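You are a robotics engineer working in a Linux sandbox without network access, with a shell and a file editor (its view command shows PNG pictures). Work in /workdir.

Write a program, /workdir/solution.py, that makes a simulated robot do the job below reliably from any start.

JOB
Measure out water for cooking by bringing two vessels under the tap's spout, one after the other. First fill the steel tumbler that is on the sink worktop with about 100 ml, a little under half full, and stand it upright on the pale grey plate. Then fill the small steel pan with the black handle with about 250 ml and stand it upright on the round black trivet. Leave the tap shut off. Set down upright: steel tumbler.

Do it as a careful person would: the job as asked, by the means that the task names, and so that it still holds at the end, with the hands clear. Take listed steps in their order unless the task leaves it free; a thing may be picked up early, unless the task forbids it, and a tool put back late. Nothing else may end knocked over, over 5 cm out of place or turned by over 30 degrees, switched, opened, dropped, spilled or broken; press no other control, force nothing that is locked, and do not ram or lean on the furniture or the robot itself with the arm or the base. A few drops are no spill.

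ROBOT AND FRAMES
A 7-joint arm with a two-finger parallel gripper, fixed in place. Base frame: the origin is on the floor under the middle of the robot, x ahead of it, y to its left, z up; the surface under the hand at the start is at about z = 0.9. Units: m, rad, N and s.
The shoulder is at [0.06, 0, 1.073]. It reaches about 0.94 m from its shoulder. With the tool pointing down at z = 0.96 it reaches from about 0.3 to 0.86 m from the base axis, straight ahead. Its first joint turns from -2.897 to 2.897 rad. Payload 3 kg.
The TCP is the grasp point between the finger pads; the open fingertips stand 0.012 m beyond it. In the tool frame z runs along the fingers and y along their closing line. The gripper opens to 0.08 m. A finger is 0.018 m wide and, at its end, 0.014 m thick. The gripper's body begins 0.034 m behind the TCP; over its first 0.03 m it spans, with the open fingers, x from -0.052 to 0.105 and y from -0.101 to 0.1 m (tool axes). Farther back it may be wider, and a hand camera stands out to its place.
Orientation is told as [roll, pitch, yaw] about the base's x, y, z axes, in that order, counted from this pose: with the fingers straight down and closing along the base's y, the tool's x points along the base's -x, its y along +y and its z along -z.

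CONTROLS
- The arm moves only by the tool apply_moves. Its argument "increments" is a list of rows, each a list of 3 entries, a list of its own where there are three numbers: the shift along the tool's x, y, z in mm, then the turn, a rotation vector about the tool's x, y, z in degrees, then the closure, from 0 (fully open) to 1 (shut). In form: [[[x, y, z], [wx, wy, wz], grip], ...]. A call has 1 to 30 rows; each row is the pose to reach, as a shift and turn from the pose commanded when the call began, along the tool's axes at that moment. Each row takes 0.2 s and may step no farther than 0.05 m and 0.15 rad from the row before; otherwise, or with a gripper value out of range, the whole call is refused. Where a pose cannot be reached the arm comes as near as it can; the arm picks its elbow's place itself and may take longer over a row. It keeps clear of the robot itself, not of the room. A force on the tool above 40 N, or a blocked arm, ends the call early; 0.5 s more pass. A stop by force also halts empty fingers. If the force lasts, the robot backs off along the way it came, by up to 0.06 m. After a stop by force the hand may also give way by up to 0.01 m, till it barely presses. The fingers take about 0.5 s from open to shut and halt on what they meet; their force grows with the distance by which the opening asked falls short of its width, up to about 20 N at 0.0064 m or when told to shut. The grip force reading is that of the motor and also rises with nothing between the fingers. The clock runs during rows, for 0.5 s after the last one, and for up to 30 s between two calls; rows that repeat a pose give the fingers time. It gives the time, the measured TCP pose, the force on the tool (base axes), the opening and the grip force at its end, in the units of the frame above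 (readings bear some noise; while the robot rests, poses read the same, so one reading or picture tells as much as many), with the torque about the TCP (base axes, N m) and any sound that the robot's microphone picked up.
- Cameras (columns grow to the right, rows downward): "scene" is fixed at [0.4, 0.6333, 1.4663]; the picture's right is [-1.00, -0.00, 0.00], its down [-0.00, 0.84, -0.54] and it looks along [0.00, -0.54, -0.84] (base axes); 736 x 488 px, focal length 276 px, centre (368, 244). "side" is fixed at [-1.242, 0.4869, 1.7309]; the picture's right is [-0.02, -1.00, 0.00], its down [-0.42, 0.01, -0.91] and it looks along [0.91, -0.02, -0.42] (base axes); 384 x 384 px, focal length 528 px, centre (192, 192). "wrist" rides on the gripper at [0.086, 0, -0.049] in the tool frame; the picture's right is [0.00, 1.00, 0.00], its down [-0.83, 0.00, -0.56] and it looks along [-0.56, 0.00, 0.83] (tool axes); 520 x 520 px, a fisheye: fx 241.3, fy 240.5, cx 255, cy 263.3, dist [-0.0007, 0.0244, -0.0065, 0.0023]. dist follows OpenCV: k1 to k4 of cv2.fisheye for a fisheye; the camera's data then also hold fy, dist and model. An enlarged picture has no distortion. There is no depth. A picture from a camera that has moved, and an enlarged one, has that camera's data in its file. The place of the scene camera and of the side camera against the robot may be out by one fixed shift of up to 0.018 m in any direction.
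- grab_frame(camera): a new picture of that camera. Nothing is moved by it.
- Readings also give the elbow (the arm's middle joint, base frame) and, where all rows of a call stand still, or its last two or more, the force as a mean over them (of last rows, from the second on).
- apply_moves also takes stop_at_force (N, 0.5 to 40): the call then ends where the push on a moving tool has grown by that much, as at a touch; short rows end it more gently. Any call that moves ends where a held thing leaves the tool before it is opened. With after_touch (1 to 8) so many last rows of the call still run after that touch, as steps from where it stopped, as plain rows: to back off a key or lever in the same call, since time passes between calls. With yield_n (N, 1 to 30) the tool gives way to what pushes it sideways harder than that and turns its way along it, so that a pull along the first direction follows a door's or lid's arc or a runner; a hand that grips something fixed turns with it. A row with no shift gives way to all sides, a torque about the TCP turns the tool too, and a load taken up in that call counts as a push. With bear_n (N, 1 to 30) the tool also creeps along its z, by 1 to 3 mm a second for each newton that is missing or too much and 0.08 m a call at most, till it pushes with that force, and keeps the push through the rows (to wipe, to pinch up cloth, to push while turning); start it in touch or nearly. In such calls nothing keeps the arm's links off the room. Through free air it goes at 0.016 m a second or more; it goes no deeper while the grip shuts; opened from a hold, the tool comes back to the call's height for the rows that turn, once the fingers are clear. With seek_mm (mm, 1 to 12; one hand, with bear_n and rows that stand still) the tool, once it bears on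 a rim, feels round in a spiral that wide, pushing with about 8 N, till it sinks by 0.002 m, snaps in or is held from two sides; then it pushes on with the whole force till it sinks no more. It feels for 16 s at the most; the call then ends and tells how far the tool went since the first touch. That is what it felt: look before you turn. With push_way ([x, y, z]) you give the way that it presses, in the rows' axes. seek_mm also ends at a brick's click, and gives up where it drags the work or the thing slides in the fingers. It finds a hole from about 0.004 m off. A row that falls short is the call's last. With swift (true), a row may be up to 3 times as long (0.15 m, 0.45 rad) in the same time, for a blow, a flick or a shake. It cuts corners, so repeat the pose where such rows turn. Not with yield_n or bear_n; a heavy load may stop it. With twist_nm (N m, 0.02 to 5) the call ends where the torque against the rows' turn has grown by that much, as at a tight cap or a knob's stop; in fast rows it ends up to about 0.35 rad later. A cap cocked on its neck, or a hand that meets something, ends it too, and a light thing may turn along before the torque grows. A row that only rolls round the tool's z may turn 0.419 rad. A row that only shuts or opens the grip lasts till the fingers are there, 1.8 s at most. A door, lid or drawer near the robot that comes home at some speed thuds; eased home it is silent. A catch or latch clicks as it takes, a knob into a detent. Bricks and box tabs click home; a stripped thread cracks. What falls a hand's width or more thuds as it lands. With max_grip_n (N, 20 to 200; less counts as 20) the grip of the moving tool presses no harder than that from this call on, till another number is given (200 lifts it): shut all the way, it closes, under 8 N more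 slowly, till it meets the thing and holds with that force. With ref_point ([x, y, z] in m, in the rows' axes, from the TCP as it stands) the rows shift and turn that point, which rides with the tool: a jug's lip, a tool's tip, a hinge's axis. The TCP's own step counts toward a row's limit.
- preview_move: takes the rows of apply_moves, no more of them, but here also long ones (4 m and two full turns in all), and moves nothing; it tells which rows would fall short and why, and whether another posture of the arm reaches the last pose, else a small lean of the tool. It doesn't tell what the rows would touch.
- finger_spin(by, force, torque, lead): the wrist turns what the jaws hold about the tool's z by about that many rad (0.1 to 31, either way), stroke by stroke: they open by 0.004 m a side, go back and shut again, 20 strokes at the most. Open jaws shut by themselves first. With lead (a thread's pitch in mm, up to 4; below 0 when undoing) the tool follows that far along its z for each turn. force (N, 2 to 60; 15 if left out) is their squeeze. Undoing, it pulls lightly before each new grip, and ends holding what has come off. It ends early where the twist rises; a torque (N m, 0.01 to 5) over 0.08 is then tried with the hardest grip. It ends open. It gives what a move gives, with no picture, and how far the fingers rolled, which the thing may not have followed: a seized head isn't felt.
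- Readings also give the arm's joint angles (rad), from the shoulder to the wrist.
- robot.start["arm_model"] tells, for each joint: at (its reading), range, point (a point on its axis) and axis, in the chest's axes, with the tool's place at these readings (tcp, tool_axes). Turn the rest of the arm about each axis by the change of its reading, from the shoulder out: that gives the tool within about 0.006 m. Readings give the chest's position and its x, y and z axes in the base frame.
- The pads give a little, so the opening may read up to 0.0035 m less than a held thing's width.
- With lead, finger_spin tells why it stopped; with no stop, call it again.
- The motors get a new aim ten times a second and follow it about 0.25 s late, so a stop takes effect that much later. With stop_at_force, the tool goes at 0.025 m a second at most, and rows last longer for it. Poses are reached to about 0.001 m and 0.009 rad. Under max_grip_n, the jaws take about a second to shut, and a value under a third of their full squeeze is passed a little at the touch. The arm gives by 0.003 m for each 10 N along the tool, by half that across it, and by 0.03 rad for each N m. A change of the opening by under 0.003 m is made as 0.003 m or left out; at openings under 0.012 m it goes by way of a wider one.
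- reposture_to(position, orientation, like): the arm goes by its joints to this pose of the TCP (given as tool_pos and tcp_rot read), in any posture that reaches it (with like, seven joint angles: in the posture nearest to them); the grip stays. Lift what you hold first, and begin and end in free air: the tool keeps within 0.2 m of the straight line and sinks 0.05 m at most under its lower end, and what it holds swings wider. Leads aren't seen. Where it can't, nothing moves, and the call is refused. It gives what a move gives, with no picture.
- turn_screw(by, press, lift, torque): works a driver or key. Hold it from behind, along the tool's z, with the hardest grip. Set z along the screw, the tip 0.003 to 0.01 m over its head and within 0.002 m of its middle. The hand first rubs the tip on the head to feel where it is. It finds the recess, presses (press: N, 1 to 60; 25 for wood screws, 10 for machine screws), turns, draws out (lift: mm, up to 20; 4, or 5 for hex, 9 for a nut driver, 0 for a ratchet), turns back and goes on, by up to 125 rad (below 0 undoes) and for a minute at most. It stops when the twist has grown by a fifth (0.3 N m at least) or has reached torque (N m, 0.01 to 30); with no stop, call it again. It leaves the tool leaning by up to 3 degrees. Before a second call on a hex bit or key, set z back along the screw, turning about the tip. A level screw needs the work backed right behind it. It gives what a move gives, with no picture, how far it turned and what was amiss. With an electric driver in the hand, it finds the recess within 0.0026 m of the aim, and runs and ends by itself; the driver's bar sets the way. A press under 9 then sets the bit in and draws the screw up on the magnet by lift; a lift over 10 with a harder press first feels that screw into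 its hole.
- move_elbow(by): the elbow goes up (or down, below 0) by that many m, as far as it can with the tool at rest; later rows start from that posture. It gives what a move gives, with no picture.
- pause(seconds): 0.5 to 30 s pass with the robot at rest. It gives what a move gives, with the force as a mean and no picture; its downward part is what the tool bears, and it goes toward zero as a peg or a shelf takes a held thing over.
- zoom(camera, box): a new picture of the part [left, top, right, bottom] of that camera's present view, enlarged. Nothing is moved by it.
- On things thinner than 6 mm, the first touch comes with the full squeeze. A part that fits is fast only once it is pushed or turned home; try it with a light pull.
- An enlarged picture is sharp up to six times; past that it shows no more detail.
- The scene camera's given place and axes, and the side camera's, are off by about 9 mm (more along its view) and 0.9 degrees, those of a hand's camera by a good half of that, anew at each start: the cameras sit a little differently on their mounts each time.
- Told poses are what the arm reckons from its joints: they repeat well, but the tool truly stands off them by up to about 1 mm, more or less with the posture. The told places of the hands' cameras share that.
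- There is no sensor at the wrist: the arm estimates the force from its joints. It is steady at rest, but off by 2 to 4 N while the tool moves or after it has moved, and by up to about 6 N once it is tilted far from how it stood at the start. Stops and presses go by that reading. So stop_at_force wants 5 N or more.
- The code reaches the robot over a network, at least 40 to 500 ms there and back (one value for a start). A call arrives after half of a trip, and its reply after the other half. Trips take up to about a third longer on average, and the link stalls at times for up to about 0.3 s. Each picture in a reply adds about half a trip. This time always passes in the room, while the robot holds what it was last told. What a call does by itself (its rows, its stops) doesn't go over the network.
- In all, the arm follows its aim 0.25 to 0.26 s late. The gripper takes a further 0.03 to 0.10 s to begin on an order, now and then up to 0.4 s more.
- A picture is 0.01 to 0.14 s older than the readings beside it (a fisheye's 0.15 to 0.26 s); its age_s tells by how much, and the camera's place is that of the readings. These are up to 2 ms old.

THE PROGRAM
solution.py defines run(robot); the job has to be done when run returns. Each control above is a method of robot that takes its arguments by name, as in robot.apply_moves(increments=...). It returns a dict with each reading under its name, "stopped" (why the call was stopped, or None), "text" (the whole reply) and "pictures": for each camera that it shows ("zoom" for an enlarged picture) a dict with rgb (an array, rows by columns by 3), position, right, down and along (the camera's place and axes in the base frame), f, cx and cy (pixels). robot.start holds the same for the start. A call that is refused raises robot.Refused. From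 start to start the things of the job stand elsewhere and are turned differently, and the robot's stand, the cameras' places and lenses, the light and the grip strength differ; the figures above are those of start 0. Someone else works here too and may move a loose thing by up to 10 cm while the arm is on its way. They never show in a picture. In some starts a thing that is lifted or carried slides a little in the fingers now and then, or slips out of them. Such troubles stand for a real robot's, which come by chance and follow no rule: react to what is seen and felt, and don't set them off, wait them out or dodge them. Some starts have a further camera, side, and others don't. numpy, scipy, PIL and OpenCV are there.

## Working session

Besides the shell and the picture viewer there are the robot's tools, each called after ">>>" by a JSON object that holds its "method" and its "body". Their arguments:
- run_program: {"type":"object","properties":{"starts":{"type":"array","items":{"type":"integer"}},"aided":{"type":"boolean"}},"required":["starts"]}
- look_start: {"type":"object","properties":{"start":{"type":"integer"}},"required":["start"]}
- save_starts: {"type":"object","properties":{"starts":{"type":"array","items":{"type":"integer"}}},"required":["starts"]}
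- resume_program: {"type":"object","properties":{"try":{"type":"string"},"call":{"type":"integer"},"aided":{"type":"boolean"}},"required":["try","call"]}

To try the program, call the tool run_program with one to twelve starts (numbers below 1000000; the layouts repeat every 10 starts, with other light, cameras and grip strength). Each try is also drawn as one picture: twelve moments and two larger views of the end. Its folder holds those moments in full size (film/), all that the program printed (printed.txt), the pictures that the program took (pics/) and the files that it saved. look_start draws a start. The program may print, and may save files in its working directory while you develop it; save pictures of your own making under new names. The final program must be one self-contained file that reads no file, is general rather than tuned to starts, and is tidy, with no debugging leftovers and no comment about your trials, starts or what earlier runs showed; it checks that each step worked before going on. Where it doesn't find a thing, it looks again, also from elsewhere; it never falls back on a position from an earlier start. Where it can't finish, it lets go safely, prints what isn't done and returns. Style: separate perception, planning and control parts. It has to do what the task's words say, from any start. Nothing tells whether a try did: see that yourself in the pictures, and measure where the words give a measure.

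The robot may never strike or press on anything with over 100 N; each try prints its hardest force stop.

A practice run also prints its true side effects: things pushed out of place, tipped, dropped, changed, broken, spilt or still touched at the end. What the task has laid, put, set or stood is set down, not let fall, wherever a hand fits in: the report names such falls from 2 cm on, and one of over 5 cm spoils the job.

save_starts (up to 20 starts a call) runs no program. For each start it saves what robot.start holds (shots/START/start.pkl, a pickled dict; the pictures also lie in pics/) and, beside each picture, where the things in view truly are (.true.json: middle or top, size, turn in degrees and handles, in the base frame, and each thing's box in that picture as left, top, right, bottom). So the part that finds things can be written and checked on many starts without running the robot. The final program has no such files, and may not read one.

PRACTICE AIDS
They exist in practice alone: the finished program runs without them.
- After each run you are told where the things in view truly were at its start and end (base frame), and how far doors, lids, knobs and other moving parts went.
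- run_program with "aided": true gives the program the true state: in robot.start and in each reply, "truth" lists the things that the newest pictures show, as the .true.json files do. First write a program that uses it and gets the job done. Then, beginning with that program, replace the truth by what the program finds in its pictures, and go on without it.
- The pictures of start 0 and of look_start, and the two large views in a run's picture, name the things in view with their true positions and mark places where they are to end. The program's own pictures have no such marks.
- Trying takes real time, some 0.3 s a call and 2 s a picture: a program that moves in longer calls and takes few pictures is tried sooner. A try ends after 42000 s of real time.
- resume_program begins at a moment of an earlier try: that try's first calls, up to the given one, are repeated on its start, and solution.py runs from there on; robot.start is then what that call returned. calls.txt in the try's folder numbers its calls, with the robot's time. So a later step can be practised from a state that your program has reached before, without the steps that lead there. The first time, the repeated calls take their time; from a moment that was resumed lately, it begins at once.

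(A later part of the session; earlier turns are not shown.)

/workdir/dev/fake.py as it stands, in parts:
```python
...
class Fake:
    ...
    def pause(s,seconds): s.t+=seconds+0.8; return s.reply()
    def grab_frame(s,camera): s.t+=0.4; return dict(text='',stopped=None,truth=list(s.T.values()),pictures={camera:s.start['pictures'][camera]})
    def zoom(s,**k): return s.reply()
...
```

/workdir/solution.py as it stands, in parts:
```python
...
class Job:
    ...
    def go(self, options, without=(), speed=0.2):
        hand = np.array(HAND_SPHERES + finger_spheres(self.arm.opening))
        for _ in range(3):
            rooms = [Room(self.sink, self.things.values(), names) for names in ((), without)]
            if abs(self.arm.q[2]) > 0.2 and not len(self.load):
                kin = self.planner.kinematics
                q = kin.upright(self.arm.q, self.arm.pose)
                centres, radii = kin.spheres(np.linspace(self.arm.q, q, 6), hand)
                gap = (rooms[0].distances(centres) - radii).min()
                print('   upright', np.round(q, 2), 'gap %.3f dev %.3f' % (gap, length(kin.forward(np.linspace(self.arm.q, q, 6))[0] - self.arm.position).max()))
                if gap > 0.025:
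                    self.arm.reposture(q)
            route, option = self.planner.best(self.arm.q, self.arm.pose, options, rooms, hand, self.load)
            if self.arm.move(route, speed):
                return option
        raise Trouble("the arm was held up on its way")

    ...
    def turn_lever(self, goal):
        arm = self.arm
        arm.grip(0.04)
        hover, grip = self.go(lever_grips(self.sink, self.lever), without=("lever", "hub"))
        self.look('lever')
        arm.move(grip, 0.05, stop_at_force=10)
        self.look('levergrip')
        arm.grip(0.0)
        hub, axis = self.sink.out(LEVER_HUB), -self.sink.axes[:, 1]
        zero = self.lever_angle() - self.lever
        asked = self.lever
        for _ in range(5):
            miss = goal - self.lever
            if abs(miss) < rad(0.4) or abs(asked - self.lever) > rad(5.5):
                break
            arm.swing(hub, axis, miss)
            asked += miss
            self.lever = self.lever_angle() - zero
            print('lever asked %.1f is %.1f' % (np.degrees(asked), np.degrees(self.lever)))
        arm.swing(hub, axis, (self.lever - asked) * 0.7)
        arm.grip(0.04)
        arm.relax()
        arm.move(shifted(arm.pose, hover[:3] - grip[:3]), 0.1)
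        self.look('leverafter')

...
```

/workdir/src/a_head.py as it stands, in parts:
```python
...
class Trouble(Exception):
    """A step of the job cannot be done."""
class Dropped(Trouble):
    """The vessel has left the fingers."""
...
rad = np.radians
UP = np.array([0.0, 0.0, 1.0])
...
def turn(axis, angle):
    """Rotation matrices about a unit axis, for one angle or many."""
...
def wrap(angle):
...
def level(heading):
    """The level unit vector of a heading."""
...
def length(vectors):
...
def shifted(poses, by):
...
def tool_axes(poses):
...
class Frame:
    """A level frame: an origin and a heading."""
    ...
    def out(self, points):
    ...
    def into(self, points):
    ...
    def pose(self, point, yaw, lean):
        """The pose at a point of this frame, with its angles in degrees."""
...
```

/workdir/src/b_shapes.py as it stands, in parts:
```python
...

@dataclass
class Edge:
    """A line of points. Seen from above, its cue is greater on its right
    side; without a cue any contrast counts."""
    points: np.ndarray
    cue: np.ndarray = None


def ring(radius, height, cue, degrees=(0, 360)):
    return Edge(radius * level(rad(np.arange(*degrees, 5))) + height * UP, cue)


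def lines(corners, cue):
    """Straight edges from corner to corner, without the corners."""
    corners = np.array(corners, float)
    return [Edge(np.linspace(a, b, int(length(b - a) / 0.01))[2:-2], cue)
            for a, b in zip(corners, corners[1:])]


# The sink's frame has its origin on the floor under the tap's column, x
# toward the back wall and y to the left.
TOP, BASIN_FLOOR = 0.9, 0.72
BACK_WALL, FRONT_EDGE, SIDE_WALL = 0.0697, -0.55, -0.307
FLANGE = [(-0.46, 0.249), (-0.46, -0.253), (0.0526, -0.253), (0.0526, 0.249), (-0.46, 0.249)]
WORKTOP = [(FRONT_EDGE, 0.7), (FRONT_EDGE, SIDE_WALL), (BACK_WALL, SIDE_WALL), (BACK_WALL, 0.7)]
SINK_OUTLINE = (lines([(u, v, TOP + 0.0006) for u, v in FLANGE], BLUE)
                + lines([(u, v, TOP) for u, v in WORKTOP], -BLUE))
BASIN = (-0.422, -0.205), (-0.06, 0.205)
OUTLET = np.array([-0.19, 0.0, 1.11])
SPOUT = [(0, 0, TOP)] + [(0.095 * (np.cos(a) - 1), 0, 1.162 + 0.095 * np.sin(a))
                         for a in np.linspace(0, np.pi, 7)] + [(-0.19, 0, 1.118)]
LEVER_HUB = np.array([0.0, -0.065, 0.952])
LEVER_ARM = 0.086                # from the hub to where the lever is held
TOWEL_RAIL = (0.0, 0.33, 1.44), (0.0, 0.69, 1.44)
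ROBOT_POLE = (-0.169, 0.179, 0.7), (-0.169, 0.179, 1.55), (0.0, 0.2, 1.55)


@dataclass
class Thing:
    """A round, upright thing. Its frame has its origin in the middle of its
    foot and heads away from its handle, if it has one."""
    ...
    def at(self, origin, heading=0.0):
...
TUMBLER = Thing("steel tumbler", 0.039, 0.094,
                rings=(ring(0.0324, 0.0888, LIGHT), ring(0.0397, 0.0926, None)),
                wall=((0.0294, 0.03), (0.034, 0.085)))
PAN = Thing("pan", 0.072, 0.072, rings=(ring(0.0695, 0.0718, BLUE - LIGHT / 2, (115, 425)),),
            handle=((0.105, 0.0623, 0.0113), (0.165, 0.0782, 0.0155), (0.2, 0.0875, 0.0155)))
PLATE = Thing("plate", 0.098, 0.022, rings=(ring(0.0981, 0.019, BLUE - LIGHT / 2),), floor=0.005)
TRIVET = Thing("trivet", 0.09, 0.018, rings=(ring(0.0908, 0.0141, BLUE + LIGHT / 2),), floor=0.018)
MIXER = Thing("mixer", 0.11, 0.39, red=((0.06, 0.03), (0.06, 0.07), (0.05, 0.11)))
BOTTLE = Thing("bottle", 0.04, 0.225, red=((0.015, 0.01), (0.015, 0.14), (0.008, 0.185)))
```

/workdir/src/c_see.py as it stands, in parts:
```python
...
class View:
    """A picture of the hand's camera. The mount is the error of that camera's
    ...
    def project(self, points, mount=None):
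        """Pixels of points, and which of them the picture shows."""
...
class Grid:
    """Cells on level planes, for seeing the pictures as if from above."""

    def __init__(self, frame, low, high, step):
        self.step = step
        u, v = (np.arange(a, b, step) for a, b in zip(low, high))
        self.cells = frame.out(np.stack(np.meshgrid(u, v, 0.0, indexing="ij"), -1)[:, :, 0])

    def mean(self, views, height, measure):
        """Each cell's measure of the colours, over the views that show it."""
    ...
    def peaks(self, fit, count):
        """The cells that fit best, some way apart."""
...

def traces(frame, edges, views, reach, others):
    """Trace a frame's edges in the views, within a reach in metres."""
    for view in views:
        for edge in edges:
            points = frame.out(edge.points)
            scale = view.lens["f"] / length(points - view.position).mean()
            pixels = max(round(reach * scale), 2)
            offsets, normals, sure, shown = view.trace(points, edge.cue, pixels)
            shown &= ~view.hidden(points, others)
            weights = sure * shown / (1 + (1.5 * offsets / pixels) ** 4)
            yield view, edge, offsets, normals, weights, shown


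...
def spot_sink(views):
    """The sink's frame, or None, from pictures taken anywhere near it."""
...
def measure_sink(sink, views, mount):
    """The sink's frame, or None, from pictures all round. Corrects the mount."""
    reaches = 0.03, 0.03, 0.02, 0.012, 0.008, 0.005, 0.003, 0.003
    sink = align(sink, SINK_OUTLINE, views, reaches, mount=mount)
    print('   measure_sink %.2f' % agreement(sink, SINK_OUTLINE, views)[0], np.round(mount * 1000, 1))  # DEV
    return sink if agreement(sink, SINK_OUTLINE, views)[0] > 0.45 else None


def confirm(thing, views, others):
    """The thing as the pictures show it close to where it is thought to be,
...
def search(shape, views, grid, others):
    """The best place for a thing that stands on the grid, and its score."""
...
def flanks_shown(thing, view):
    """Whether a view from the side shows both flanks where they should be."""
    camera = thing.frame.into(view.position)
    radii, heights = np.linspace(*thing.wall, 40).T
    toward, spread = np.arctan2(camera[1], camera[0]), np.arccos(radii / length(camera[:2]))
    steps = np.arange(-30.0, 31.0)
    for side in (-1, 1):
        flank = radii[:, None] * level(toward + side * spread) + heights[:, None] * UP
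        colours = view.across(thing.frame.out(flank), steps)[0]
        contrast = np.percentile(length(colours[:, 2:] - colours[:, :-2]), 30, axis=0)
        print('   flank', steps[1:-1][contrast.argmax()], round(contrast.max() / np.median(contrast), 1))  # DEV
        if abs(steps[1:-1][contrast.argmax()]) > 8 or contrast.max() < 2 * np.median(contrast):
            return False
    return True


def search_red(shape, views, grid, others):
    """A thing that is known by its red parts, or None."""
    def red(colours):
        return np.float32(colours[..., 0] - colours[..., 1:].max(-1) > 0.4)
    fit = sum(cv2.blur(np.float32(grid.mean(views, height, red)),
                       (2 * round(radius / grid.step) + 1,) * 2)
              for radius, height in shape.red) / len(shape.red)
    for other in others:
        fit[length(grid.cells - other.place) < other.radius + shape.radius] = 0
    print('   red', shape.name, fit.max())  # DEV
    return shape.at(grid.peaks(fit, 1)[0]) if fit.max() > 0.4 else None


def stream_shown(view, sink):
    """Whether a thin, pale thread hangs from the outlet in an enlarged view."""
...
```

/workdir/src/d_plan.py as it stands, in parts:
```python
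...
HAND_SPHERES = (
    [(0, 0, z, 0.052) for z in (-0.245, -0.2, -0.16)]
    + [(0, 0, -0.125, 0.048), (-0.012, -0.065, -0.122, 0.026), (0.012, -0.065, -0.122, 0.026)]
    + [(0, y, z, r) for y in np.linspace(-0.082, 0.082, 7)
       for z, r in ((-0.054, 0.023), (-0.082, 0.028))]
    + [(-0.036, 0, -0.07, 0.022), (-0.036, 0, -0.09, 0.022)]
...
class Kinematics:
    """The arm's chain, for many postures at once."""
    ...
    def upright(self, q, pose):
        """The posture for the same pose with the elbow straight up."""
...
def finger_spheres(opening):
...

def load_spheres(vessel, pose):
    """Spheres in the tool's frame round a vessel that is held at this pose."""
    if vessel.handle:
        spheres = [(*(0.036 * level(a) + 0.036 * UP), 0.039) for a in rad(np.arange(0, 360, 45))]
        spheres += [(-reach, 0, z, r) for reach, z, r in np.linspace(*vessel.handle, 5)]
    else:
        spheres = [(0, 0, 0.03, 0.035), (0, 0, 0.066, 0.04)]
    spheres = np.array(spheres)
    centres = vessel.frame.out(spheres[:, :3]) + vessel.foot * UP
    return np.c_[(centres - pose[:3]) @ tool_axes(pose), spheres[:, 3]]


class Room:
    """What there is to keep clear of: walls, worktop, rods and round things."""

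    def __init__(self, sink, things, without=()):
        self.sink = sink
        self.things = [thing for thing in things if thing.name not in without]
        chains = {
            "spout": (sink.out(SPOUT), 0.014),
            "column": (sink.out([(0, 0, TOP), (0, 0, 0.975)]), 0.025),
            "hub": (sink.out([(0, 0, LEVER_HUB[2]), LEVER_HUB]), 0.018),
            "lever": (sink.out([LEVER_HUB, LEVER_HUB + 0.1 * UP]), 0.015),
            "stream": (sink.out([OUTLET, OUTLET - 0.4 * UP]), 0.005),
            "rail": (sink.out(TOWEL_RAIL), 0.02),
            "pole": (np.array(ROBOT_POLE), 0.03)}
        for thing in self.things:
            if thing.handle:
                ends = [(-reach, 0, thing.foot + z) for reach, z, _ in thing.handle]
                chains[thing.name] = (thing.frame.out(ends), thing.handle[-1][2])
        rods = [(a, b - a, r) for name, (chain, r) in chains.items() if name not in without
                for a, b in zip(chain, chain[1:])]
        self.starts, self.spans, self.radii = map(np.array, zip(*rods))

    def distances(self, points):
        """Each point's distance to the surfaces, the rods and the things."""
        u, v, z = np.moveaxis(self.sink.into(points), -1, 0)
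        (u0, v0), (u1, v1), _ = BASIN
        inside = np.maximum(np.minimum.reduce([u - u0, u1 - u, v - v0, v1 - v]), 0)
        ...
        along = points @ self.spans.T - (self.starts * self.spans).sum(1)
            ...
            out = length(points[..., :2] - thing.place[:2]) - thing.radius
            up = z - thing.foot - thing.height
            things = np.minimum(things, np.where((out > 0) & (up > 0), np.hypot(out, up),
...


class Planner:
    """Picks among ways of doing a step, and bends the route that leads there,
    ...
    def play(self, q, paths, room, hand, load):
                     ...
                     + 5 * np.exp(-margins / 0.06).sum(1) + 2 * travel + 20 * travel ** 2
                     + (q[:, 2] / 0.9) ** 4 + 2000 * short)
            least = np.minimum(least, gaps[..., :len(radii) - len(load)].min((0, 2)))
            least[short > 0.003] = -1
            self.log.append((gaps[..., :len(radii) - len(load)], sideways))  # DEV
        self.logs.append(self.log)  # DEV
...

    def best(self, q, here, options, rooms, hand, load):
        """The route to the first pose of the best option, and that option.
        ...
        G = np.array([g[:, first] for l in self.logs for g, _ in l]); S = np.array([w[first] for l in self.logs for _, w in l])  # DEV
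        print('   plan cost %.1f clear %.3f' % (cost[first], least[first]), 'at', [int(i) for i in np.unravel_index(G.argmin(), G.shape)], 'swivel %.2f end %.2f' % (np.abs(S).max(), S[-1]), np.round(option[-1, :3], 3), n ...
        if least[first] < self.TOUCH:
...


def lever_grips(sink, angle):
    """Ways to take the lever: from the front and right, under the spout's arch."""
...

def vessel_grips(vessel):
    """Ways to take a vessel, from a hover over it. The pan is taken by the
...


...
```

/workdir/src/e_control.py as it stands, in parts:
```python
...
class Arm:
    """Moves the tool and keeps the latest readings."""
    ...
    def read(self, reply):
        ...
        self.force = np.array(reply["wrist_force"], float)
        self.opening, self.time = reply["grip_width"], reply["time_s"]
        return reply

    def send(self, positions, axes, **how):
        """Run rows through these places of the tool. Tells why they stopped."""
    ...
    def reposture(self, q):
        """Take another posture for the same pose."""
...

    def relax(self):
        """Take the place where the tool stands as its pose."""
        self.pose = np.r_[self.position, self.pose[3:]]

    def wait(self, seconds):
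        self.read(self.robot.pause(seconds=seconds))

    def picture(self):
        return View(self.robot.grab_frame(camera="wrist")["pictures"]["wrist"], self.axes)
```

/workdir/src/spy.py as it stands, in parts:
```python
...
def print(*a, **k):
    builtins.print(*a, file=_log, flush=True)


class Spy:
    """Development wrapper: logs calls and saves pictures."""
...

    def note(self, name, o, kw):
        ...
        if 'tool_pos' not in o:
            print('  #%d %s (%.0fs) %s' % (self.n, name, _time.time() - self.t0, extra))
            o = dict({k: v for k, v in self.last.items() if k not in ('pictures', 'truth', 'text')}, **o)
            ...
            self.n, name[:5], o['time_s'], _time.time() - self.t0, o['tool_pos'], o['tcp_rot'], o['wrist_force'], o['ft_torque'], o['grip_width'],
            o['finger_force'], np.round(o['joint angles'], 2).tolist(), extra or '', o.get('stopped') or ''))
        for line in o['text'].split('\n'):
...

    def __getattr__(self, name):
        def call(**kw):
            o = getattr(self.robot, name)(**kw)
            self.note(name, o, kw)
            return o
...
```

```bash
cd /workdir/src; python3 - <<'E'
s=open('c_see.py').read()
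s=s.replace("contrast.argmax()]) > 8 or","contrast.argmax()]) > 10 or").replace("views)[0] > 0.45 else","views)[0] > 0.4 else")
s+='''

class Scene:
    """What is known of the sink and of the things that stand by it."""

    SURE = 0.58

    def __init__(self):
        self.sink, self.things, self.mount = None, {}, np.zeros(6)

    def others(self, name):
        return [thing for thing in self.things.values() if thing.name != name and thing.rings]

    def grid(self, height, low, high):
        return Grid(Frame(self.sink.origin + height * UP, self.sink.heading), low, high, 0.003)

    def locate(self, shape, views):
        """Search for a thing wherever it may stand. Tells whether it is found."""
        grids = [self.grid(TOP, (-0.65, 0.1), (0.15, 1.05))]
        if shape.red:
            tall = [thing for thing in self.things.values() if thing.red]
            thing, score = search_red(shape, views, grids[0], tall)
        else:
            if not shape.floor:
                grids += [Grid(Frame(other.place + other.floor * UP), (-0.15,) * 2, (0.15,) * 2, 0.003)
                          for other in self.others(shape.name) if other.floor]
            found = [search(shape, views, grid, self.others(shape.name)) for grid in grids]
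            print('   locate', shape.name, [(np.round(t.place, 3).tolist(), round(s, 2)) for t, s in found])  # DEV
            thing, score = max(found, key=lambda pair: pair[1])
        if score > self.SURE:
            self.things[shape.name] = thing
        return score > self.SURE

    def follow(self, name, view, held=()):
        """Renew a thing's place from a picture, also if it has been shifted.
        Tells whether it was seen (None if its place is out of sight)."""
        thing, others = self.things[name], self.others(name) + list(held)
        seen, score = confirm(thing, [view], others)
        print('   follow', name, np.round(seen.place, 4), '%.1f' % np.degrees(seen.frame.heading), score and round(score, 2))  # DEV
        if score is None:
            return None
        if score < self.SURE:
            around = Grid(Frame(thing.place), (-0.13, -0.13), (0.13, 0.13), 0.003)
            seen, score = search(thing, [view], around, others)
            print('   searched', name, np.round(seen.place, 4), '%.1f' % np.degrees(seen.frame.heading), round(score, 2))  # DEV
        if score > self.SURE:
            self.things[name] = seen
        return bool(score > self.SURE)

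    def follow_all(self, view, held, but):
        """Renew the places of the things that a picture shows well from above."""
        for thing in self.others(but):
            camera = view.position - thing.place - thing.height * UP
            if camera[2] > 0.55 * length(camera[:2]):
                self.follow(thing.name, view, held)

    def stands_on(self, vessel, support):
        return length((self.things[vessel].place - self.things[support].place)[:2]) < 0.025


def flow_rate(weighings):
    """Millilitres a second, from runs of (time, force) readings. The force
    reading jumps where a joint settles; each stretch has its own zero."""
    rise, span = 0.0, 1e-9
    for readings in map(np.array, weighings):
        changes = np.diff(readings[:, 1:], axis=0)
        jumps = length(changes - np.median(changes, axis=0)) > 0.29
        for stretch in np.split(readings, np.flatnonzero(jumps) + 1):
            times = stretch[:, 0] - stretch[:, 0].mean()
            rise, span = rise - times @ stretch[:, 3], span + times @ times
    return rise / span / 0.00981
'''
s=s.replace('''    """A thing that is known by its red parts, or None."""''','''    """The best place for a thing that is known by its red parts, and its score."""''')
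s=s.replace("    return shape.at(grid.peaks(fit, 1)[0]) if fit.max() > 0.4 else None","    return shape.at(grid.peaks(fit, 1)[0]), fit.max()")
open('c_see.py','w').write(s)

s=open('b_shapes.py').read()
s=s.replace('''TOWEL_RAIL =''','''LEDGE = (0.0, 0.15, 0.895), (0.0, 0.7, 0.895)     # where small things lie by the wall
TOWEL_RAIL =''')
open('b_shapes.py','w').write(s)

s=open('d_plan.py').read()
a=s.index('def load_spheres'); b=s.index('class Room')
s=s[:a]+'''def load_spheres(vessel, pose):
    """Spheres in the tool's frame round a vessel that is held at this pose."""
    if vessel.handle:
        spheres = [(*(0.036 * level(a) + 0.036 * UP), 0.039) for a in rad(np.arange(0, 360, 45))]
        spheres += [(-reach, 0, z, r) for reach, z, r in vessel.handle]
    else:
        spheres = [(0, 0, 0.03, 0.035), (0, 0, 0.066, 0.04)]
    spheres = np.array(spheres)
    return np.c_[(vessel.frame.out(spheres[:, :3]) - pose[:3]) @ tool_axes(pose), spheres[:, 3]]


'''+s[b:]
s=s.replace('''            "rail": (''','''            "ledge": (sink.out(LEDGE), 0.04),
            "rail": (''')
s=s.replace('''                ends = [(-reach, 0, thing.foot + z) for reach, z, _ in thing.handle]''','''                ends = [(-reach, 0, z) for reach, z, _ in thing.handle]''')
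s=s.replace("(u0, v0), (u1, v1), _ = BASIN","(u0, v0), (u1, v1) = BASIN").replace("up = z - thing.foot - thing.height","up = z - thing.place[2] - thing.height")
s=s.replace('''(q[:, 2] / 0.9) ** 4 + 2000 * short)
            least = np.minimum(least, gaps[..., :len(radii) - len(load)].min((0, 2)))''','''(q[:, 2] / 0.9) ** 4 + 2000 * short)
            if len(load):
                cost += 10 * np.maximum(poses[:, 2] - TOP - 0.08, 0)
            least = np.minimum(least, gaps.min((0, 2)))''').replace("gaps[..., :len(radii) - len(load)], sideways","gaps, sideways")
s=s.replace("np.round(ends[first], 2))  # DEV","np.round(ends[first], 2), 'top %.3f' % route[:, 2].max())  # DEV")
a=s.index('def vessel_grips')
s=s[:a]+'''@dataclass
class Handling:
    """How a vessel is held. Points are in the vessel's frame, angles in degrees."""
    point: tuple                 # of the TCP
    yaw: float
    lean: float
    opening: float               # of the fingers on their way to it
    widths: tuple                # the least and greatest opening of a good hold
    lead_in: tuple               # shifts from the grip of the poses before it
    fill_lean: float             # the lean that keeps the hand clear of the spout
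    fill_reach: float            # from the TCP to the stream
    fill_step: float             # from beside the stream to under it
    stand_lean: float
    peek: tuple                  # shift from where it is stood that shows its support


# The tumbler is taken from the side, under its lip. The pads close under the
# pan's handle, which then lies in the fingers as in a cradle.
HANDLING = {
    TUMBLER.name: Handling((-0.003, 0, 0.075), 0, 25, 0.08, (0.058, 0.073),
                           ((-0.025, 0, 0.11), (-0.025, 0, 0.06), (-0.025, 0, 0)),
                           50, 0.011, 0.06, 25, (-0.02, 0, 0.07)),
    PAN.name: Handling((-0.135, 0, 0.049), 180, 0, 0.056, (0.002, 0.014),
                       ((0, 0, 0.14), (0, 0, 0.05)),
                       -8, 0.155, 0.085, -2, (0.19, 0, 0.05))}


def headings_round(place, degrees):
    """Headings to both sides of the one from the robot to a place."""
    return np.arctan2(place[1], place[0]) + rad(np.arange(-degrees, degrees + 1, 10))


def lead_in(vessel, grip):
    """The poses by which the open hand comes to a grip, or leaves it."""
    how = HANDLING[vessel.name]
    return [shifted(grip, turn(UP, grip[3] - rad(how.yaw)) @ by) for by in how.lead_in]


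def vessel_grips(vessel):
    """Ways to take a vessel, from a hover over it."""
    how = HANDLING[vessel.name]
    headings = [vessel.frame.heading] if vessel.handle else headings_round(vessel.place, 90)
    grips = [Frame(vessel.place, heading).pose(how.point, how.yaw, how.lean) for heading in headings]
    return [lead_in(vessel, grip) + [grip] for grip in grips]


def fill_poses(vessel, sink):
    """Ways to bring a held vessel under the outlet: beside it, then under it."""
    how, options = HANDLING[vessel.name], []
    for heading in sink.heading + rad(np.arange(-60, 61, 10)):
        stream = Frame(sink.out((*OUTLET[:2], TOP)), heading)
        options += [[stream.pose((-how.fill_reach - back, 0, height), how.yaw, how.fill_lean)
                     for back in (how.fill_step, 0)] for height in (0.04, 0.07)]
    return options


def stand_poses(vessel, support):
    """Ways to stand a held vessel on the middle of a support."""
    how = HANDLING[vessel.name]
    return [[Frame(support.place + support.floor * UP, heading).pose(
                np.add(how.point, by), how.yaw, how.stand_lean) for by in (how.peek, 0.035 * UP, 0)]
            for heading in headings_round(support.place, 120)]


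def pose_gap(a, b):
    """How far two poses are apart, with a turn counted at a hand's length."""
    return length(a[:3] - b[:3]) + 0.1 * length(wrap(a[3:] - b[3:]))
'''
open('d_plan.py','w').write(s)

s=open('e_control.py').read()
s=s.replace('''        self.opening, self.time = reply["grip_width"], reply["time_s"]
''','''        self.opening, self.time = reply["grip_width"], reply["time_s"]
        self.lost_hold = "left the tool" in (reply.get("stopped") or "")
''')
a=s.index('    def relax(self):')
s=s[:a]+'''    def relax(self):
        """Aim at where the tool stands, so that it bears on nothing."""
        self.send(self.position[None], self.axes[None])
        self.pose = np.r_[self.position, self.pose[3:]]

    def wait(self, seconds):
        self.read(self.robot.pause(seconds=seconds))

    def picture(self, mount):
        return View(self.robot.grab_frame(camera="wrist")["pictures"]["wrist"], self.axes, mount)

    def enlarge(self, view, point, half=70):
        """A new, enlarged picture of the part of a view round a point."""
        x, y = np.clip(view.project(point)[0], half, len(view.shade) - half).astype(int).tolist()
        reply = self.robot.zoom(camera="wrist", box=[x - half, y - half, x + half, y + half])
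        return View(reply["pictures"]["zoom"], self.axes, view.mount)
'''
open('e_control.py','w').write(s)
E
cat > f_job.py <<'E'


# ----------------------------------------------------------------- the job

ORDERS = (TUMBLER, 100, PLATE), (PAN, 250, TRIVET)
THIN_STREAM, SHUT = rad(5.5), rad(-2.0)
TOUCH_FORCE = 7

# Poses in the sink's frame, as (point, yaw, lean), for looking at the worktop.
OVERVIEW = (-0.38, 0.42, 1.2), 0, 0
STREAM_VIEW = (-0.35, 0.15, 1.17), -35, 5
SURVEY = ((-0.36, 0.25, 1.22), 90, 0), OVERVIEW, ((-0.36, 0.28, 1.22), -80, 0), STREAM_VIEW


class Job:
    def __init__(self, robot):
        self.robot = robot
        self.arm, self.scene = Arm(robot), Scene()
        self.planner = Planner(Kinematics(robot.start))
        self.held, self.load, self.hold = None, np.zeros((0, 4)), None
        self.lever, self.tap_shut = 0.0, True
        self.water = {vessel.name: 0.0 for vessel, _, _ in ORDERS}
        self.weighings, self.done = [], set()

    # Moving and looking

    def carried(self):
        """The held vessel where it now is, as a list."""
        if not self.held:
            return []
        place, heading = self.hold
        return [self.held.at(self.arm.position + self.arm.axes @ place, self.arm.pose[3] + heading)]

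    def check_hold(self):
        if self.held and (self.arm.lost_hold
                          or self.arm.opening < 0.6 * HANDLING[self.held.name].widths[0]):
            raise Dropped(f"the {self.held.name} slipped from the fingers")

    def move(self, path, speed, **how):
        arrived = self.arm.move(path, speed, **how)
        self.check_hold()
        return arrived

    def go(self, options, without=()):
        """Go to the first pose of the best option, and return that option.
        The things named may be touched in the rest of it."""
        arm, kinematics = self.arm, self.planner.kinematics
        hand = np.array(HAND_SPHERES + finger_spheres(arm.opening))
        rooms = [Room(self.scene.sink, self.scene.things.values(), names) for names in ((), without)]
        for _ in range(3):
            if abs(arm.q[2]) > 0.2 and not self.held:
                q = kinematics.upright(arm.q, arm.pose)
                centres, radii = kinematics.spheres(np.linspace(arm.q, q, 6), hand)
                if (rooms[0].distances(centres) - radii).min() > 0.025:
                    arm.reposture(q)
            route, option = self.planner.best(arm.q, arm.pose, options, rooms, hand, self.load)
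            if self.move(route, 0.15 if self.held else 0.2):
                return option
        raise Trouble("the arm was held up on its way")

    def view_from(self, point, yaw, lean):
        self.go([[self.scene.sink.pose(point, yaw, lean)]])
        return self.arm.picture(self.scene.mount)

    def look_at(self, name):
        """Take a picture and renew the scene. Tells whether the thing was
        seen (None if its place is out of sight)."""
        view, thing = self.arm.picture(self.scene.mount), self.scene.things[name]
        if thing.wall and view.position[2] < thing.place[2] + thing.height:
            return flanks_shown(thing, view)
        self.scene.follow_all(view, self.carried(), but=name)
        return self.scene.follow(name, view, self.carried())

    def find_sink(self):
        arm, scene = self.arm, self.scene
        views = [View(self.robot.start["pictures"]["wrist"], arm.axes, scene.mount)]
        for swing in (-40, 80, None):
            scene.sink = spot_sink(views)
            if scene.sink:
                return
            if swing:
                arm.move(arm.pose + [0, 0, 0, rad(swing), 0])
                views.append(arm.picture(scene.mount))
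        raise Trouble("the sink was not found")

    def survey(self):
        """Measure the sink and the camera's seat, and find all the things."""
        scene = self.scene
        scene.things = {"unseen": Thing("unseen", 0.45, 0.23).at(scene.sink.out((-0.2, 0.7, TOP)))}
        for _ in range(2):
            views = [self.view_from(*spec) for spec in SURVEY]
            sink = measure_sink(scene.sink, views, scene.mount)
            if sink:
                break
            scene.mount[:] = 0
            scene.sink = spot_sink(views) or scene.sink
        else:
            raise Trouble("the sink's outline was not made out")
        scene.sink, scene.things = sink, {}
        for shape in (MIXER, BOTTLE):
            scene.locate(shape, views)
        self.find([shape for shape in (PLATE, TRIVET, PAN, TUMBLER) if not scene.locate(shape, views)])

    def find(self, shapes):
        """Look all over the worktop for things, from several places."""
        for shift in ((-0.02, 0.06, 0), (0.03, 0.14, 0.02)):
            if shapes:
                views = [self.view_from(np.add(point, shift), *angles) for point, *angles in SURVEY[:3]]
                shapes = [shape for shape in shapes if not self.scene.locate(shape, views)]
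        if shapes:
            raise Trouble("not found standing on the worktop: " + ", ".join(s.name for s in shapes))

    def approach(self, name, ways):
        """Follow one of the ways to a thing, with a look at it after each
        step, and start anew where it has moved. Returns the way's last pose,
        which is still to be gone to."""
        blind, doubted = [], False
        for _ in range(6):
            options = ways(self.scene.things[name])
            fresh = [way for way in options if all(abs(wrap(way[0][3] - yaw)) > 0.6 for yaw in blind)]
            way = self.go(fresh or options, without=(name,))
            for step in range(1, len(way)):
                last = step == len(way) - 1
                seen = (last and doubted) or self.look_at(name)
                renewed = min(ways(self.scene.things[name]), key=lambda w: pose_gap(w[-1], way[-1]))
                shifted_off = pose_gap(renewed[-1], way[-1]) > 0.01
                if shifted_off or seen is False or (seen is None and step == 1):
                    break
                if last:
                    return renewed[-1]
                way[step:] = renewed[step:]
                if not self.move(way[step], 0.05, stop_at_force=TOUCH_FORCE):
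                    break
            print('   approach broke', name, step, seen, shifted_off)  # DEV
            doubted = last and not shifted_off
            self.move(way[step - 1::-1], 0.08)
            if step == 1 and not seen:
                blind.append(way[0][3])
                if not self.held:
                    self.find([self.scene.things[name]])
        raise Trouble(f"the hand did not get to the {name}")

    # The tap

    def lever_bearing(self):
        u, _, z = self.scene.sink.into(self.arm.position) - LEVER_HUB
        return np.arctan2(-u, z)

    def turn_lever(self, goal):
        """Take the lever, turn it to an angle or to its stop, and let go."""
        arm, sink = self.arm, self.scene.sink
        arm.grip(0.04)
        hover, grip = self.go(lever_grips(sink, self.lever), without=("lever", "hub"))
        if arm.move(grip, 0.05, stop_at_force=10) and 0.008 < arm.grip(0.0) < 0.016:
            arm.relax()
            zero, asked = self.lever_bearing() - self.lever, self.lever
            for _ in range(6):
                miss = goal - self.lever
                at_stop = goal < 0 and self.lever < 0
                if at_stop or abs(miss) < rad(0.4) or abs(asked + miss - self.lever) > rad(12):
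                    break
                arm.swing(sink.out(LEVER_HUB), -sink.axes[:, 1], miss)
                asked, self.lever = asked + miss, self.lever_bearing() - zero
                print('   lever asked %.1f is %.1f' % (np.degrees(asked), np.degrees(self.lever)))  # DEV
            self.lever = max(self.lever, 0.0)
            arm.relax()
        arm.grip(0.04)
        arm.move(hover, 0.1)

    def water_runs(self):
        view = self.view_from(*STREAM_VIEW)
        middle = self.scene.sink.out(OUTLET - 0.15 * UP)
        return stream_shown(self.arm.enlarge(view, middle), self.scene.sink)

    def open_tap(self):
        self.tap_shut = False
        for more in rad([0, 1.5, 3]):
            self.turn_lever(THIN_STREAM + more)
            if self.water_runs():
                return
        raise Trouble("no water came from the tap")

    def shut_tap(self):
        for _ in range(3):
            self.turn_lever(SHUT)
            if self.lever < rad(0.5) and not self.water_runs():
                self.tap_shut = True
                return
            self.lever = max(self.lever, rad(2))
        raise Trouble("the tap did not shut")

    # The vessels

    def pick(self, name):
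        arm, how = self.arm, HANDLING[name]
        for _ in range(3):
            arm.grip(how.opening)
            grip = self.approach(name, vessel_grips)
            vessel = self.scene.things[name]
            if (arm.move(grip, 0.05, stop_at_force=TOUCH_FORCE)
                    and how.widths[0] < arm.grip(0.0) < how.widths[1]):
                self.held, self.load = self.scene.things.pop(name), load_spheres(vessel, grip)
                self.hold = (vessel.place - grip[:3]) @ tool_axes(grip), -rad(how.yaw)
                self.move(shifted(grip, 0.035 * UP), 0.05)
                return
            arm.grip(how.opening)
            arm.move(lead_in(vessel, arm.pose)[::-1], 0.08)
        raise Trouble(f"the fingers got no hold of the {name}")

    def fill(self, amount):
        """Hold the vessel in the stream for as long as its gain in weight
        says that it takes."""
        arm, name, readings = self.arm, self.held.name, []
        beside, under = self.go(fill_poses(self.held, self.scene.sink), without=("stream",))
        if not self.move(under, 0.15):
            raise Trouble(f"the {name} did not get under the spout")
        began, before = arm.time - 0.55, self.water[name]
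        while True:
            arm.wait(0.5)
            self.check_hold()
            readings.append((arm.time, *arm.force))
            if len(readings) < 2:
                continue
            flow = flow_rate(self.weighings + [readings])
            if flow < 2 and arm.time - began > 10:
                self.move(beside, 0.15)
                raise Trouble(f"no water runs into the {name}")
            self.water[name] = before + flow * (arm.time - began)
            cycle = np.median(np.diff(readings, axis=0)[:, 0])
            left = (amount - self.water[name]) / max(flow, 2) - (cycle - 0.35)
            if left < cycle and (len(readings) > 4 or self.weighings):
                break
        time.sleep(max(left, 0))
        self.move(beside, 0.15)
        self.weighings.append(readings)
        self.water[name] = before + flow * (arm.time - 0.55 - began)
        print('   flow %.2f own %.2f in stream %.2f' % (flow, flow_rate([readings]), arm.time - 0.55 - began))  # DEV
        print(f"{name}: {self.water[name]:.0f} ml")

    def set_down(self, pose):
        """Lower the vessel till it bears, and let go. Tells whether it bore
        at the height that was expected."""
        bears = not self.move(shifted(pose, -0.012 * UP), 0.02, stop_at_force=TOUCH_FORCE)
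        if not bears or self.arm.position[2] - pose[2] > 0.022:
            self.move(shifted(pose, 0.04 * UP), 0.05)
            return False
        self.arm.pose[2] = pose[2] + max(self.arm.pose[2] - pose[2], 0)
        self.let_go(pose[2] - HANDLING[self.held.name].point[2])
        return True

    def let_go(self, foot):
        """Open the fingers and draw them away from the vessel."""
        vessel = self.carried()[0]
        self.scene.things[vessel.name] = vessel.at((*vessel.place[:2], foot), vessel.frame.heading)
        self.held, self.load = None, np.zeros((0, 4))
        self.arm.grip(HANDLING[vessel.name].opening)
        self.arm.move(lead_in(vessel, self.arm.pose)[::-1], 0.08)

    def stand(self, support):
        for _ in range(3):
            if self.set_down(self.approach(support, lambda thing: stand_poses(self.held, thing))):
                return
        raise Trouble(f"the {self.held.name} did not come to stand on the {support}")

    def serve(self, vessel, amount, support):
        """Fill a vessel, unless it is filled, and stand it on its support."""
        name = vessel.name
        for _ in range(4):
            try:
                self.pick(name)
                if self.water[name] < 0.92 * amount:
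                    self.fill(amount)
                self.stand(support.name)
            except Dropped as trouble:
                print(trouble)
                self.let_go(TOP)
            if not self.look_at(name):
                self.find([vessel])
            if self.water[name] > 0 and self.scene.stands_on(name, support.name):
                self.done.add(name)
                return
        raise Trouble(f"the {name} does not stand on the {support.name}")

    # The whole

    def check_all(self):
        """Look at the finished work, and put right what is not in its place."""
        for vessel, amount, support in ORDERS:
            view = self.view_from(*OVERVIEW)
            self.find([shape for shape in (support, vessel)
                       if self.scene.follow(shape.name, view) is False])
            if not self.scene.stands_on(vessel.name, support.name):
                self.done.discard(vessel.name)
                self.serve(vessel, amount, support)

    def do(self):
        self.find_sink()
        self.survey()
        self.open_tap()
        for order in ORDERS:
            self.serve(*order)
        self.shut_tap()
        self.check_all()

    def put_back(self):
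        """Stand the held vessel where it was taken from."""
        if self.held:
            spot = Thing("spot", 0, 0).at(self.held.place)
            way = self.go([way[1:] for way in stand_poses(self.held, spot)])
            self.set_down(way[-1])

    def give_up(self):
        """Leave things safe, as far as that can be done."""
        for step in (self.put_back, self.shut_tap):
            try:
                if self.held or not self.tap_shut:
                    step()
            except (Trouble, self.robot.Refused) as trouble:
                print(trouble)
        for vessel, amount, support in ORDERS:
            if vessel.name not in self.done:
                print(f"Not done: {amount} ml in the {vessel.name}, stood on the {support.name}")
        if not self.tap_shut:
            print("Not done: the tap is not shut")


def run(robot):
    robot = Spy(robot)  # DEV
    job = Job(robot)
    try:
        job.do()
        print("Done: both vessels are filled and stand in their places, and the tap is shut")
    except (Trouble, robot.Refused) as trouble:
        print("Stopped:", trouble)
        job.give_up()
E
python3 - <<'E'
s=open('/workdir/src/spy.py').read()
s=s.replace("            o = getattr(self.robot, name)(**kw)\n","            import traceback\n            self.tag = '/'.join(f.name for f in traceback.extract_stack()[:-1] if f.name in SPY_NAMES)\n            o = getattr(self.robot, name)(**kw)\n")
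s=s.replace("class Spy:","SPY_NAMES = set('survey find open_tap shut_tap turn_lever water_runs pick approach fill stand set_down let_go serve check_all give_up go'.split())\n\n\nclass Spy:")
s=s.replace("print('  #%d %s (%.0fs) %s' % (self.n, name, _time.time() - self.t0, extra))","print('  #%d %s (%.0fs) %s %s' % (self.n, name, _time.time() - self.t0, extra, self.tag))")
s=s.replace("extra or '', o.get('stopped') or ''))","extra or '', o.get('stopped') or ''), self.tag)")
s=s.replace("    builtins.print(*a, file=_log, flush=True)\n","    builtins.print(*a, file=_log, flush=True)\n    if not str(a[0]).startswith(' '): builtins.print(*a)\n")
open('/workdir/src/spy.py','w').write(s)
E
cat > ../dev/build.sh <<'E'
#!/bin/bash
# build.sh dev|final [extra files]
cd /workdir/src
if [ "$1" = final ]; then cat a_head.py b_shapes.py c_see.py d_plan.py e_control.py f_job.py | grep -v '# DEV$' > ../solution.py
else shift; cat a_head.py b_shapes.py c_see.py d_plan.py e_control.py spy.py f_job.py "$@" > ../solution.py; fi
python3 -m py_compile ../solution.py && wc -l ../solution.py
E
chmod +x ../dev/build.sh; ../dev/build.sh dev; cat ../dev/fake.py ../dev/fk.sh
```

```text
1258 ../solution.py
# kinematic stand-in for the robot, for checking the planning only
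import sys,pickle,json,glob,os,time,numpy as np
from scipy.spatial.transform import Rotation
src=open('/workdir/solution.py').read()
ns={}; exec(src,ns)
from t1 import truesink
class Fake:
    Refused=Exception
    def __init__(s,n):
        s.start=pickle.load(open(f'/workdir/shots/{n}/start.pkl','rb')); s.K=ns['Kinematics'](s.start)
        s.q=np.array([s.start['joint angles']]); s.p=np.array(s.start['tool_pos']); s.R=Rotation.from_euler('xyz',s.start['tcp_rot']).as_matrix()@ns['TOOL_DOWN']
        s.T={}
        for f in glob.glob(f'/workdir/shots/{n}/pics/*.true.json'):
            for t in json.load(open(f))['things']: s.T[t['name']]=t
        F=truesink(n); s.T['tap spout']=dict(name='tap spout',centre=[0,0,0],pivot=F.out([0,0,1]),handles=[F.out([-0.19,0,1])])
        s.t=0; s.w=0.08; s.f=0; s.g=0
    def reply(s,**k):
        p,R,_,_=s.K.forward(s.q)
        return dict(time_s=s.t,tool_pos=np.round(p[0],4).tolist(),tcp_rot=np.round(Rotation.from_matrix(R[0]@ns['TOOL_DOWN']).as_euler('xyz'),3).tolist(),wrist_force=[0,0,-0.07*s.t],ft_torque=[0,0,0],grip_width=s.w,finger_force=0,stopped=None,text='',truth=list(s.T.values()),**{'joint angles':s.q[0]},**k)
    def apply_moves(s,increments,**k):
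        assert len(increments)<=30
        lp,lR=s.p,s.R
        for sh,w,g in increments:
            p=s.p+s.R@np.array(sh)/1000; R=s.R@Rotation.from_rotvec(w,degrees=True).as_matrix()
            assert np.linalg.norm(p-lp)<=0.05 and Rotation.from_matrix(lR.T@R).magnitude()<=0.15
            lp,lR=p,R
            old=ns['tool_axes']; ns['tool_axes']=lambda _:R[None]
            s.q,e=s.K.follow(s.q,np.r_[p,0,0][None]); ns['tool_axes']=old
            s.t+=0.2; s.w=0.08*(1-g)
        s.p,s.R=p,R; s.t+=0.8
        return s.reply()
    def reposture_to(s,position,orientation,like): s.q=np.array([like]); s.t+=2; return s.reply()
    def pause(s,seconds): s.t+=seconds+0.8; return s.reply()
    def grab_frame(s,camera): s.t+=0.4; return dict(text='',stopped=None,truth=list(s.T.values()),pictures={camera:s.start['pictures'][camera]})
    def zoom(s,**k): return s.reply()
if __name__=='__main__':
    os.makedirs('/tmp/fk',exist_ok=True); os.chdir('/tmp/fk')
    for n in map(int,sys.argv[1:]):
        print('=====',n); r=Fake(n); t=time.time()
        try: ns['run'](r)
        except ns['Trouble'] as e: print('TROUBLE',e)
        print('robot time',r.t,'cpu',time.time()-t)
python3 /workdir/dev/fake.py "$@" | grep -v '^  #' | grep -E -A1 'plan|====|TROUBLE' | grep -v '^--' | paste -s | sed 's/   plan/\nplan/g; s/=====/\n=====/g'
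```

```bash
cd /workdir/src; python3 - <<'E'
s=open('c_see.py').read()
a=s.index('    def grid(self, height'); b=s.index('    def follow(self')
s=s[:a]+'''    def locate(self, shape, views):
        """Search for a thing wherever it may stand. Tells whether it is found."""
        worktop = Grid(Frame(self.sink.origin + TOP * UP, self.sink.heading),
                       (-0.65, 0.1), (0.15, 1.05), 0.003)
        others = self.others(shape.name)
        if shape.red:
            found = [search_red(shape, views, worktop, self.things.values())]
        else:
            found = [search(shape, views, worktop, others)]
        for support in others:
            if support.floor and not shape.floor:
                around = grid_round(support.place + support.floor * UP, 0.18)
                thing, score = search(shape, views, around, others)
                if length(thing.place - support.place) < support.radius:
                    found.append((thing, score))
        print('   locate', shape.name, [(np.round(t.place, 3).tolist(), round(float(s), 2)) for t, s in found])  # DEV
        return self.accept(*max(found, key=lambda pair: pair[1]))

    def accept(self, thing, score):
        if score > self.SURE:
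            self.things[thing.name] = thing
        return bool(score > self.SURE)

'''+s[b:]
s=s.replace('''            around = Grid(Frame(thing.place), (-0.13, -0.13), (0.13, 0.13), 0.003)
            seen, score = search(thing, [view], around, others)
''','''            around = grid_round(thing.place, 0.11 + thing.radius)
            seen, score = search(thing, [view], around, others)
''').replace('''        if score > self.SURE:
            self.things[name] = seen
        return bool(score > self.SURE)
''','''        return self.accept(seen, score)
''')
s=s.replace('''def traces(frame''','''def grid_round(place, half):
    return Grid(Frame(place), (-half, -half), (half, half), 0.003)


def traces(frame''')
open('c_see.py','w').write(s)
s=open('f_job.py').read()
a=s.index("        self.arm.pose[2] = pose[2]"); b=s.index("    def stand(self")
s=s[:a]+'''        vessel = self.carried()[0]
        foot = pose[2] - HANDLING[vessel.name].point[2]
        self.let_go()
        self.scene.things[vessel.name] = vessel.at((*vessel.place[:2], foot), vessel.frame.heading)
        return True

    def let_go(self):
        """Open the fingers and, unless the spout is over them, draw them up."""
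        arm, vessel = self.arm, self.held
        self.held, self.load = None, np.zeros((0, 4))
        arm.grip(HANDLING[vessel.name].opening)
        if self.scene.sink.into(arm.position)[1] > 0.17:
            arm.move(lead_in(vessel, arm.pose)[::-1], 0.08)

'''+s[b:]
s=s.replace('''                self.let_go(TOP)
            if not self.look_at(name):''','''                self.let_go()
            if name not in self.scene.things or not self.look_at(name):''')
open('f_job.py','w').write(s)
E
../dev/build.sh dev
```

```text
1265 ../solution.py
```

>>> {"method": "run_program", "body": {"starts": [20,27], "aided": true}}

```text
start 20: the program ran to its end; ended at 238 s after 129 calls; force stops 0; side effects: none; picture: runs/018_start20/film.png
truly, at the start (base frame, m): steel tumbler middle [0.403, 0.591, 0.947], turned -50.0 degrees; side plate middle [0.218, 0.697, 0.911], turned 38.0 degrees; milk pan middle [0.27, 0.402, 0.949], turned -135.0 degrees; trivet middle [0.062, 0.52, 0.909], turned -58.0 degrees
truly, at the end (base frame, m): steel tumbler middle [0.219, 0.695, 0.952], turned 88.0 degrees; side plate middle [0.218, 0.697, 0.911], turned 38.0 degrees; milk pan middle [0.143, 0.507, 0.967], turned -7.0 degrees; trivet middle [0.062, 0.52, 0.909], turned -58.0 degrees; washing-up liquid middle [0.481, 0.707, 1.012], turned -45.0 degrees
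truly, parts that move: tap spout turns from 0 (shut) to 60 (open) degrees: 0 at the start, 0 to 0 on the way, 0 at the end; tap lever turns from 0 (shut) to 40 (open) degrees: 0 at the start, 0 to 5.7 on the way, -0 at the end; mixer speed dial turns from 0 (shut) to 120 (open) degrees: 0 at the start, 0 to 0 on the way, 0 at the end
steel tumbler: 105 ml
pan: 252 ml
Done: both vessels are filled and stand in their places, and the tap is shut

start 27: the program ran to its end; ended at 251 s after 137 calls; force stops 1, the hardest at 42 N; side effects: none; picture: runs/018_start27/film.png
truly, at the start (base frame, m): steel tumbler middle [0.694, 0.105, 0.947], turned 179.0 degrees; side plate middle [0.578, 0.341, 0.911], turned -65.0 degrees; milk pan middle [0.49, 0.086, 0.949], turned 5.0 degrees; trivet middle [0.336, 0.377, 0.909], turned 2.0 degrees; mixer lid middle [0.69, 0.63, 1.262], turned -90.0 degrees; mixer jar middle [0.69, 0.605, 1.153], turned -90.0 degrees
truly, at the end (base frame, m): steel tumbler middle [0.579, 0.339, 0.952], turned -39.0 degrees; side plate middle [0.578, 0.341, 0.911], turned -65.0 degrees; milk pan middle [0.382, 0.313, 0.967], turned -52.0 degrees; trivet middle [0.336, 0.377, 0.909], turned 2.0 degrees; washing-up liquid middle [0.79, 0.16, 1.012], turned -90.0 degrees
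truly, parts that move: tap spout turns from 0 (shut) to 60 (open) degrees: 0 at the start, 0 to 0 on the way, 0 at the end; tap lever turns from 0 (shut) to 40 (open) degrees: 0 at the start, 0 to 5.2 on the way, -0 at the end; mixer speed dial turns from 0 (shut) to 120 (open) degrees: 0 at the start, 0 to 0 on the way, 0 at the end; crockery unit drawer slides from 0 (shut) to 475 (open) mm: 0 at the start, 0 to 0 on the way, 0 at the end
steel tumbler: 103 ml
pan: 252 ml
Done: both vessels are filled and stand in their places, and the tap is shut
```

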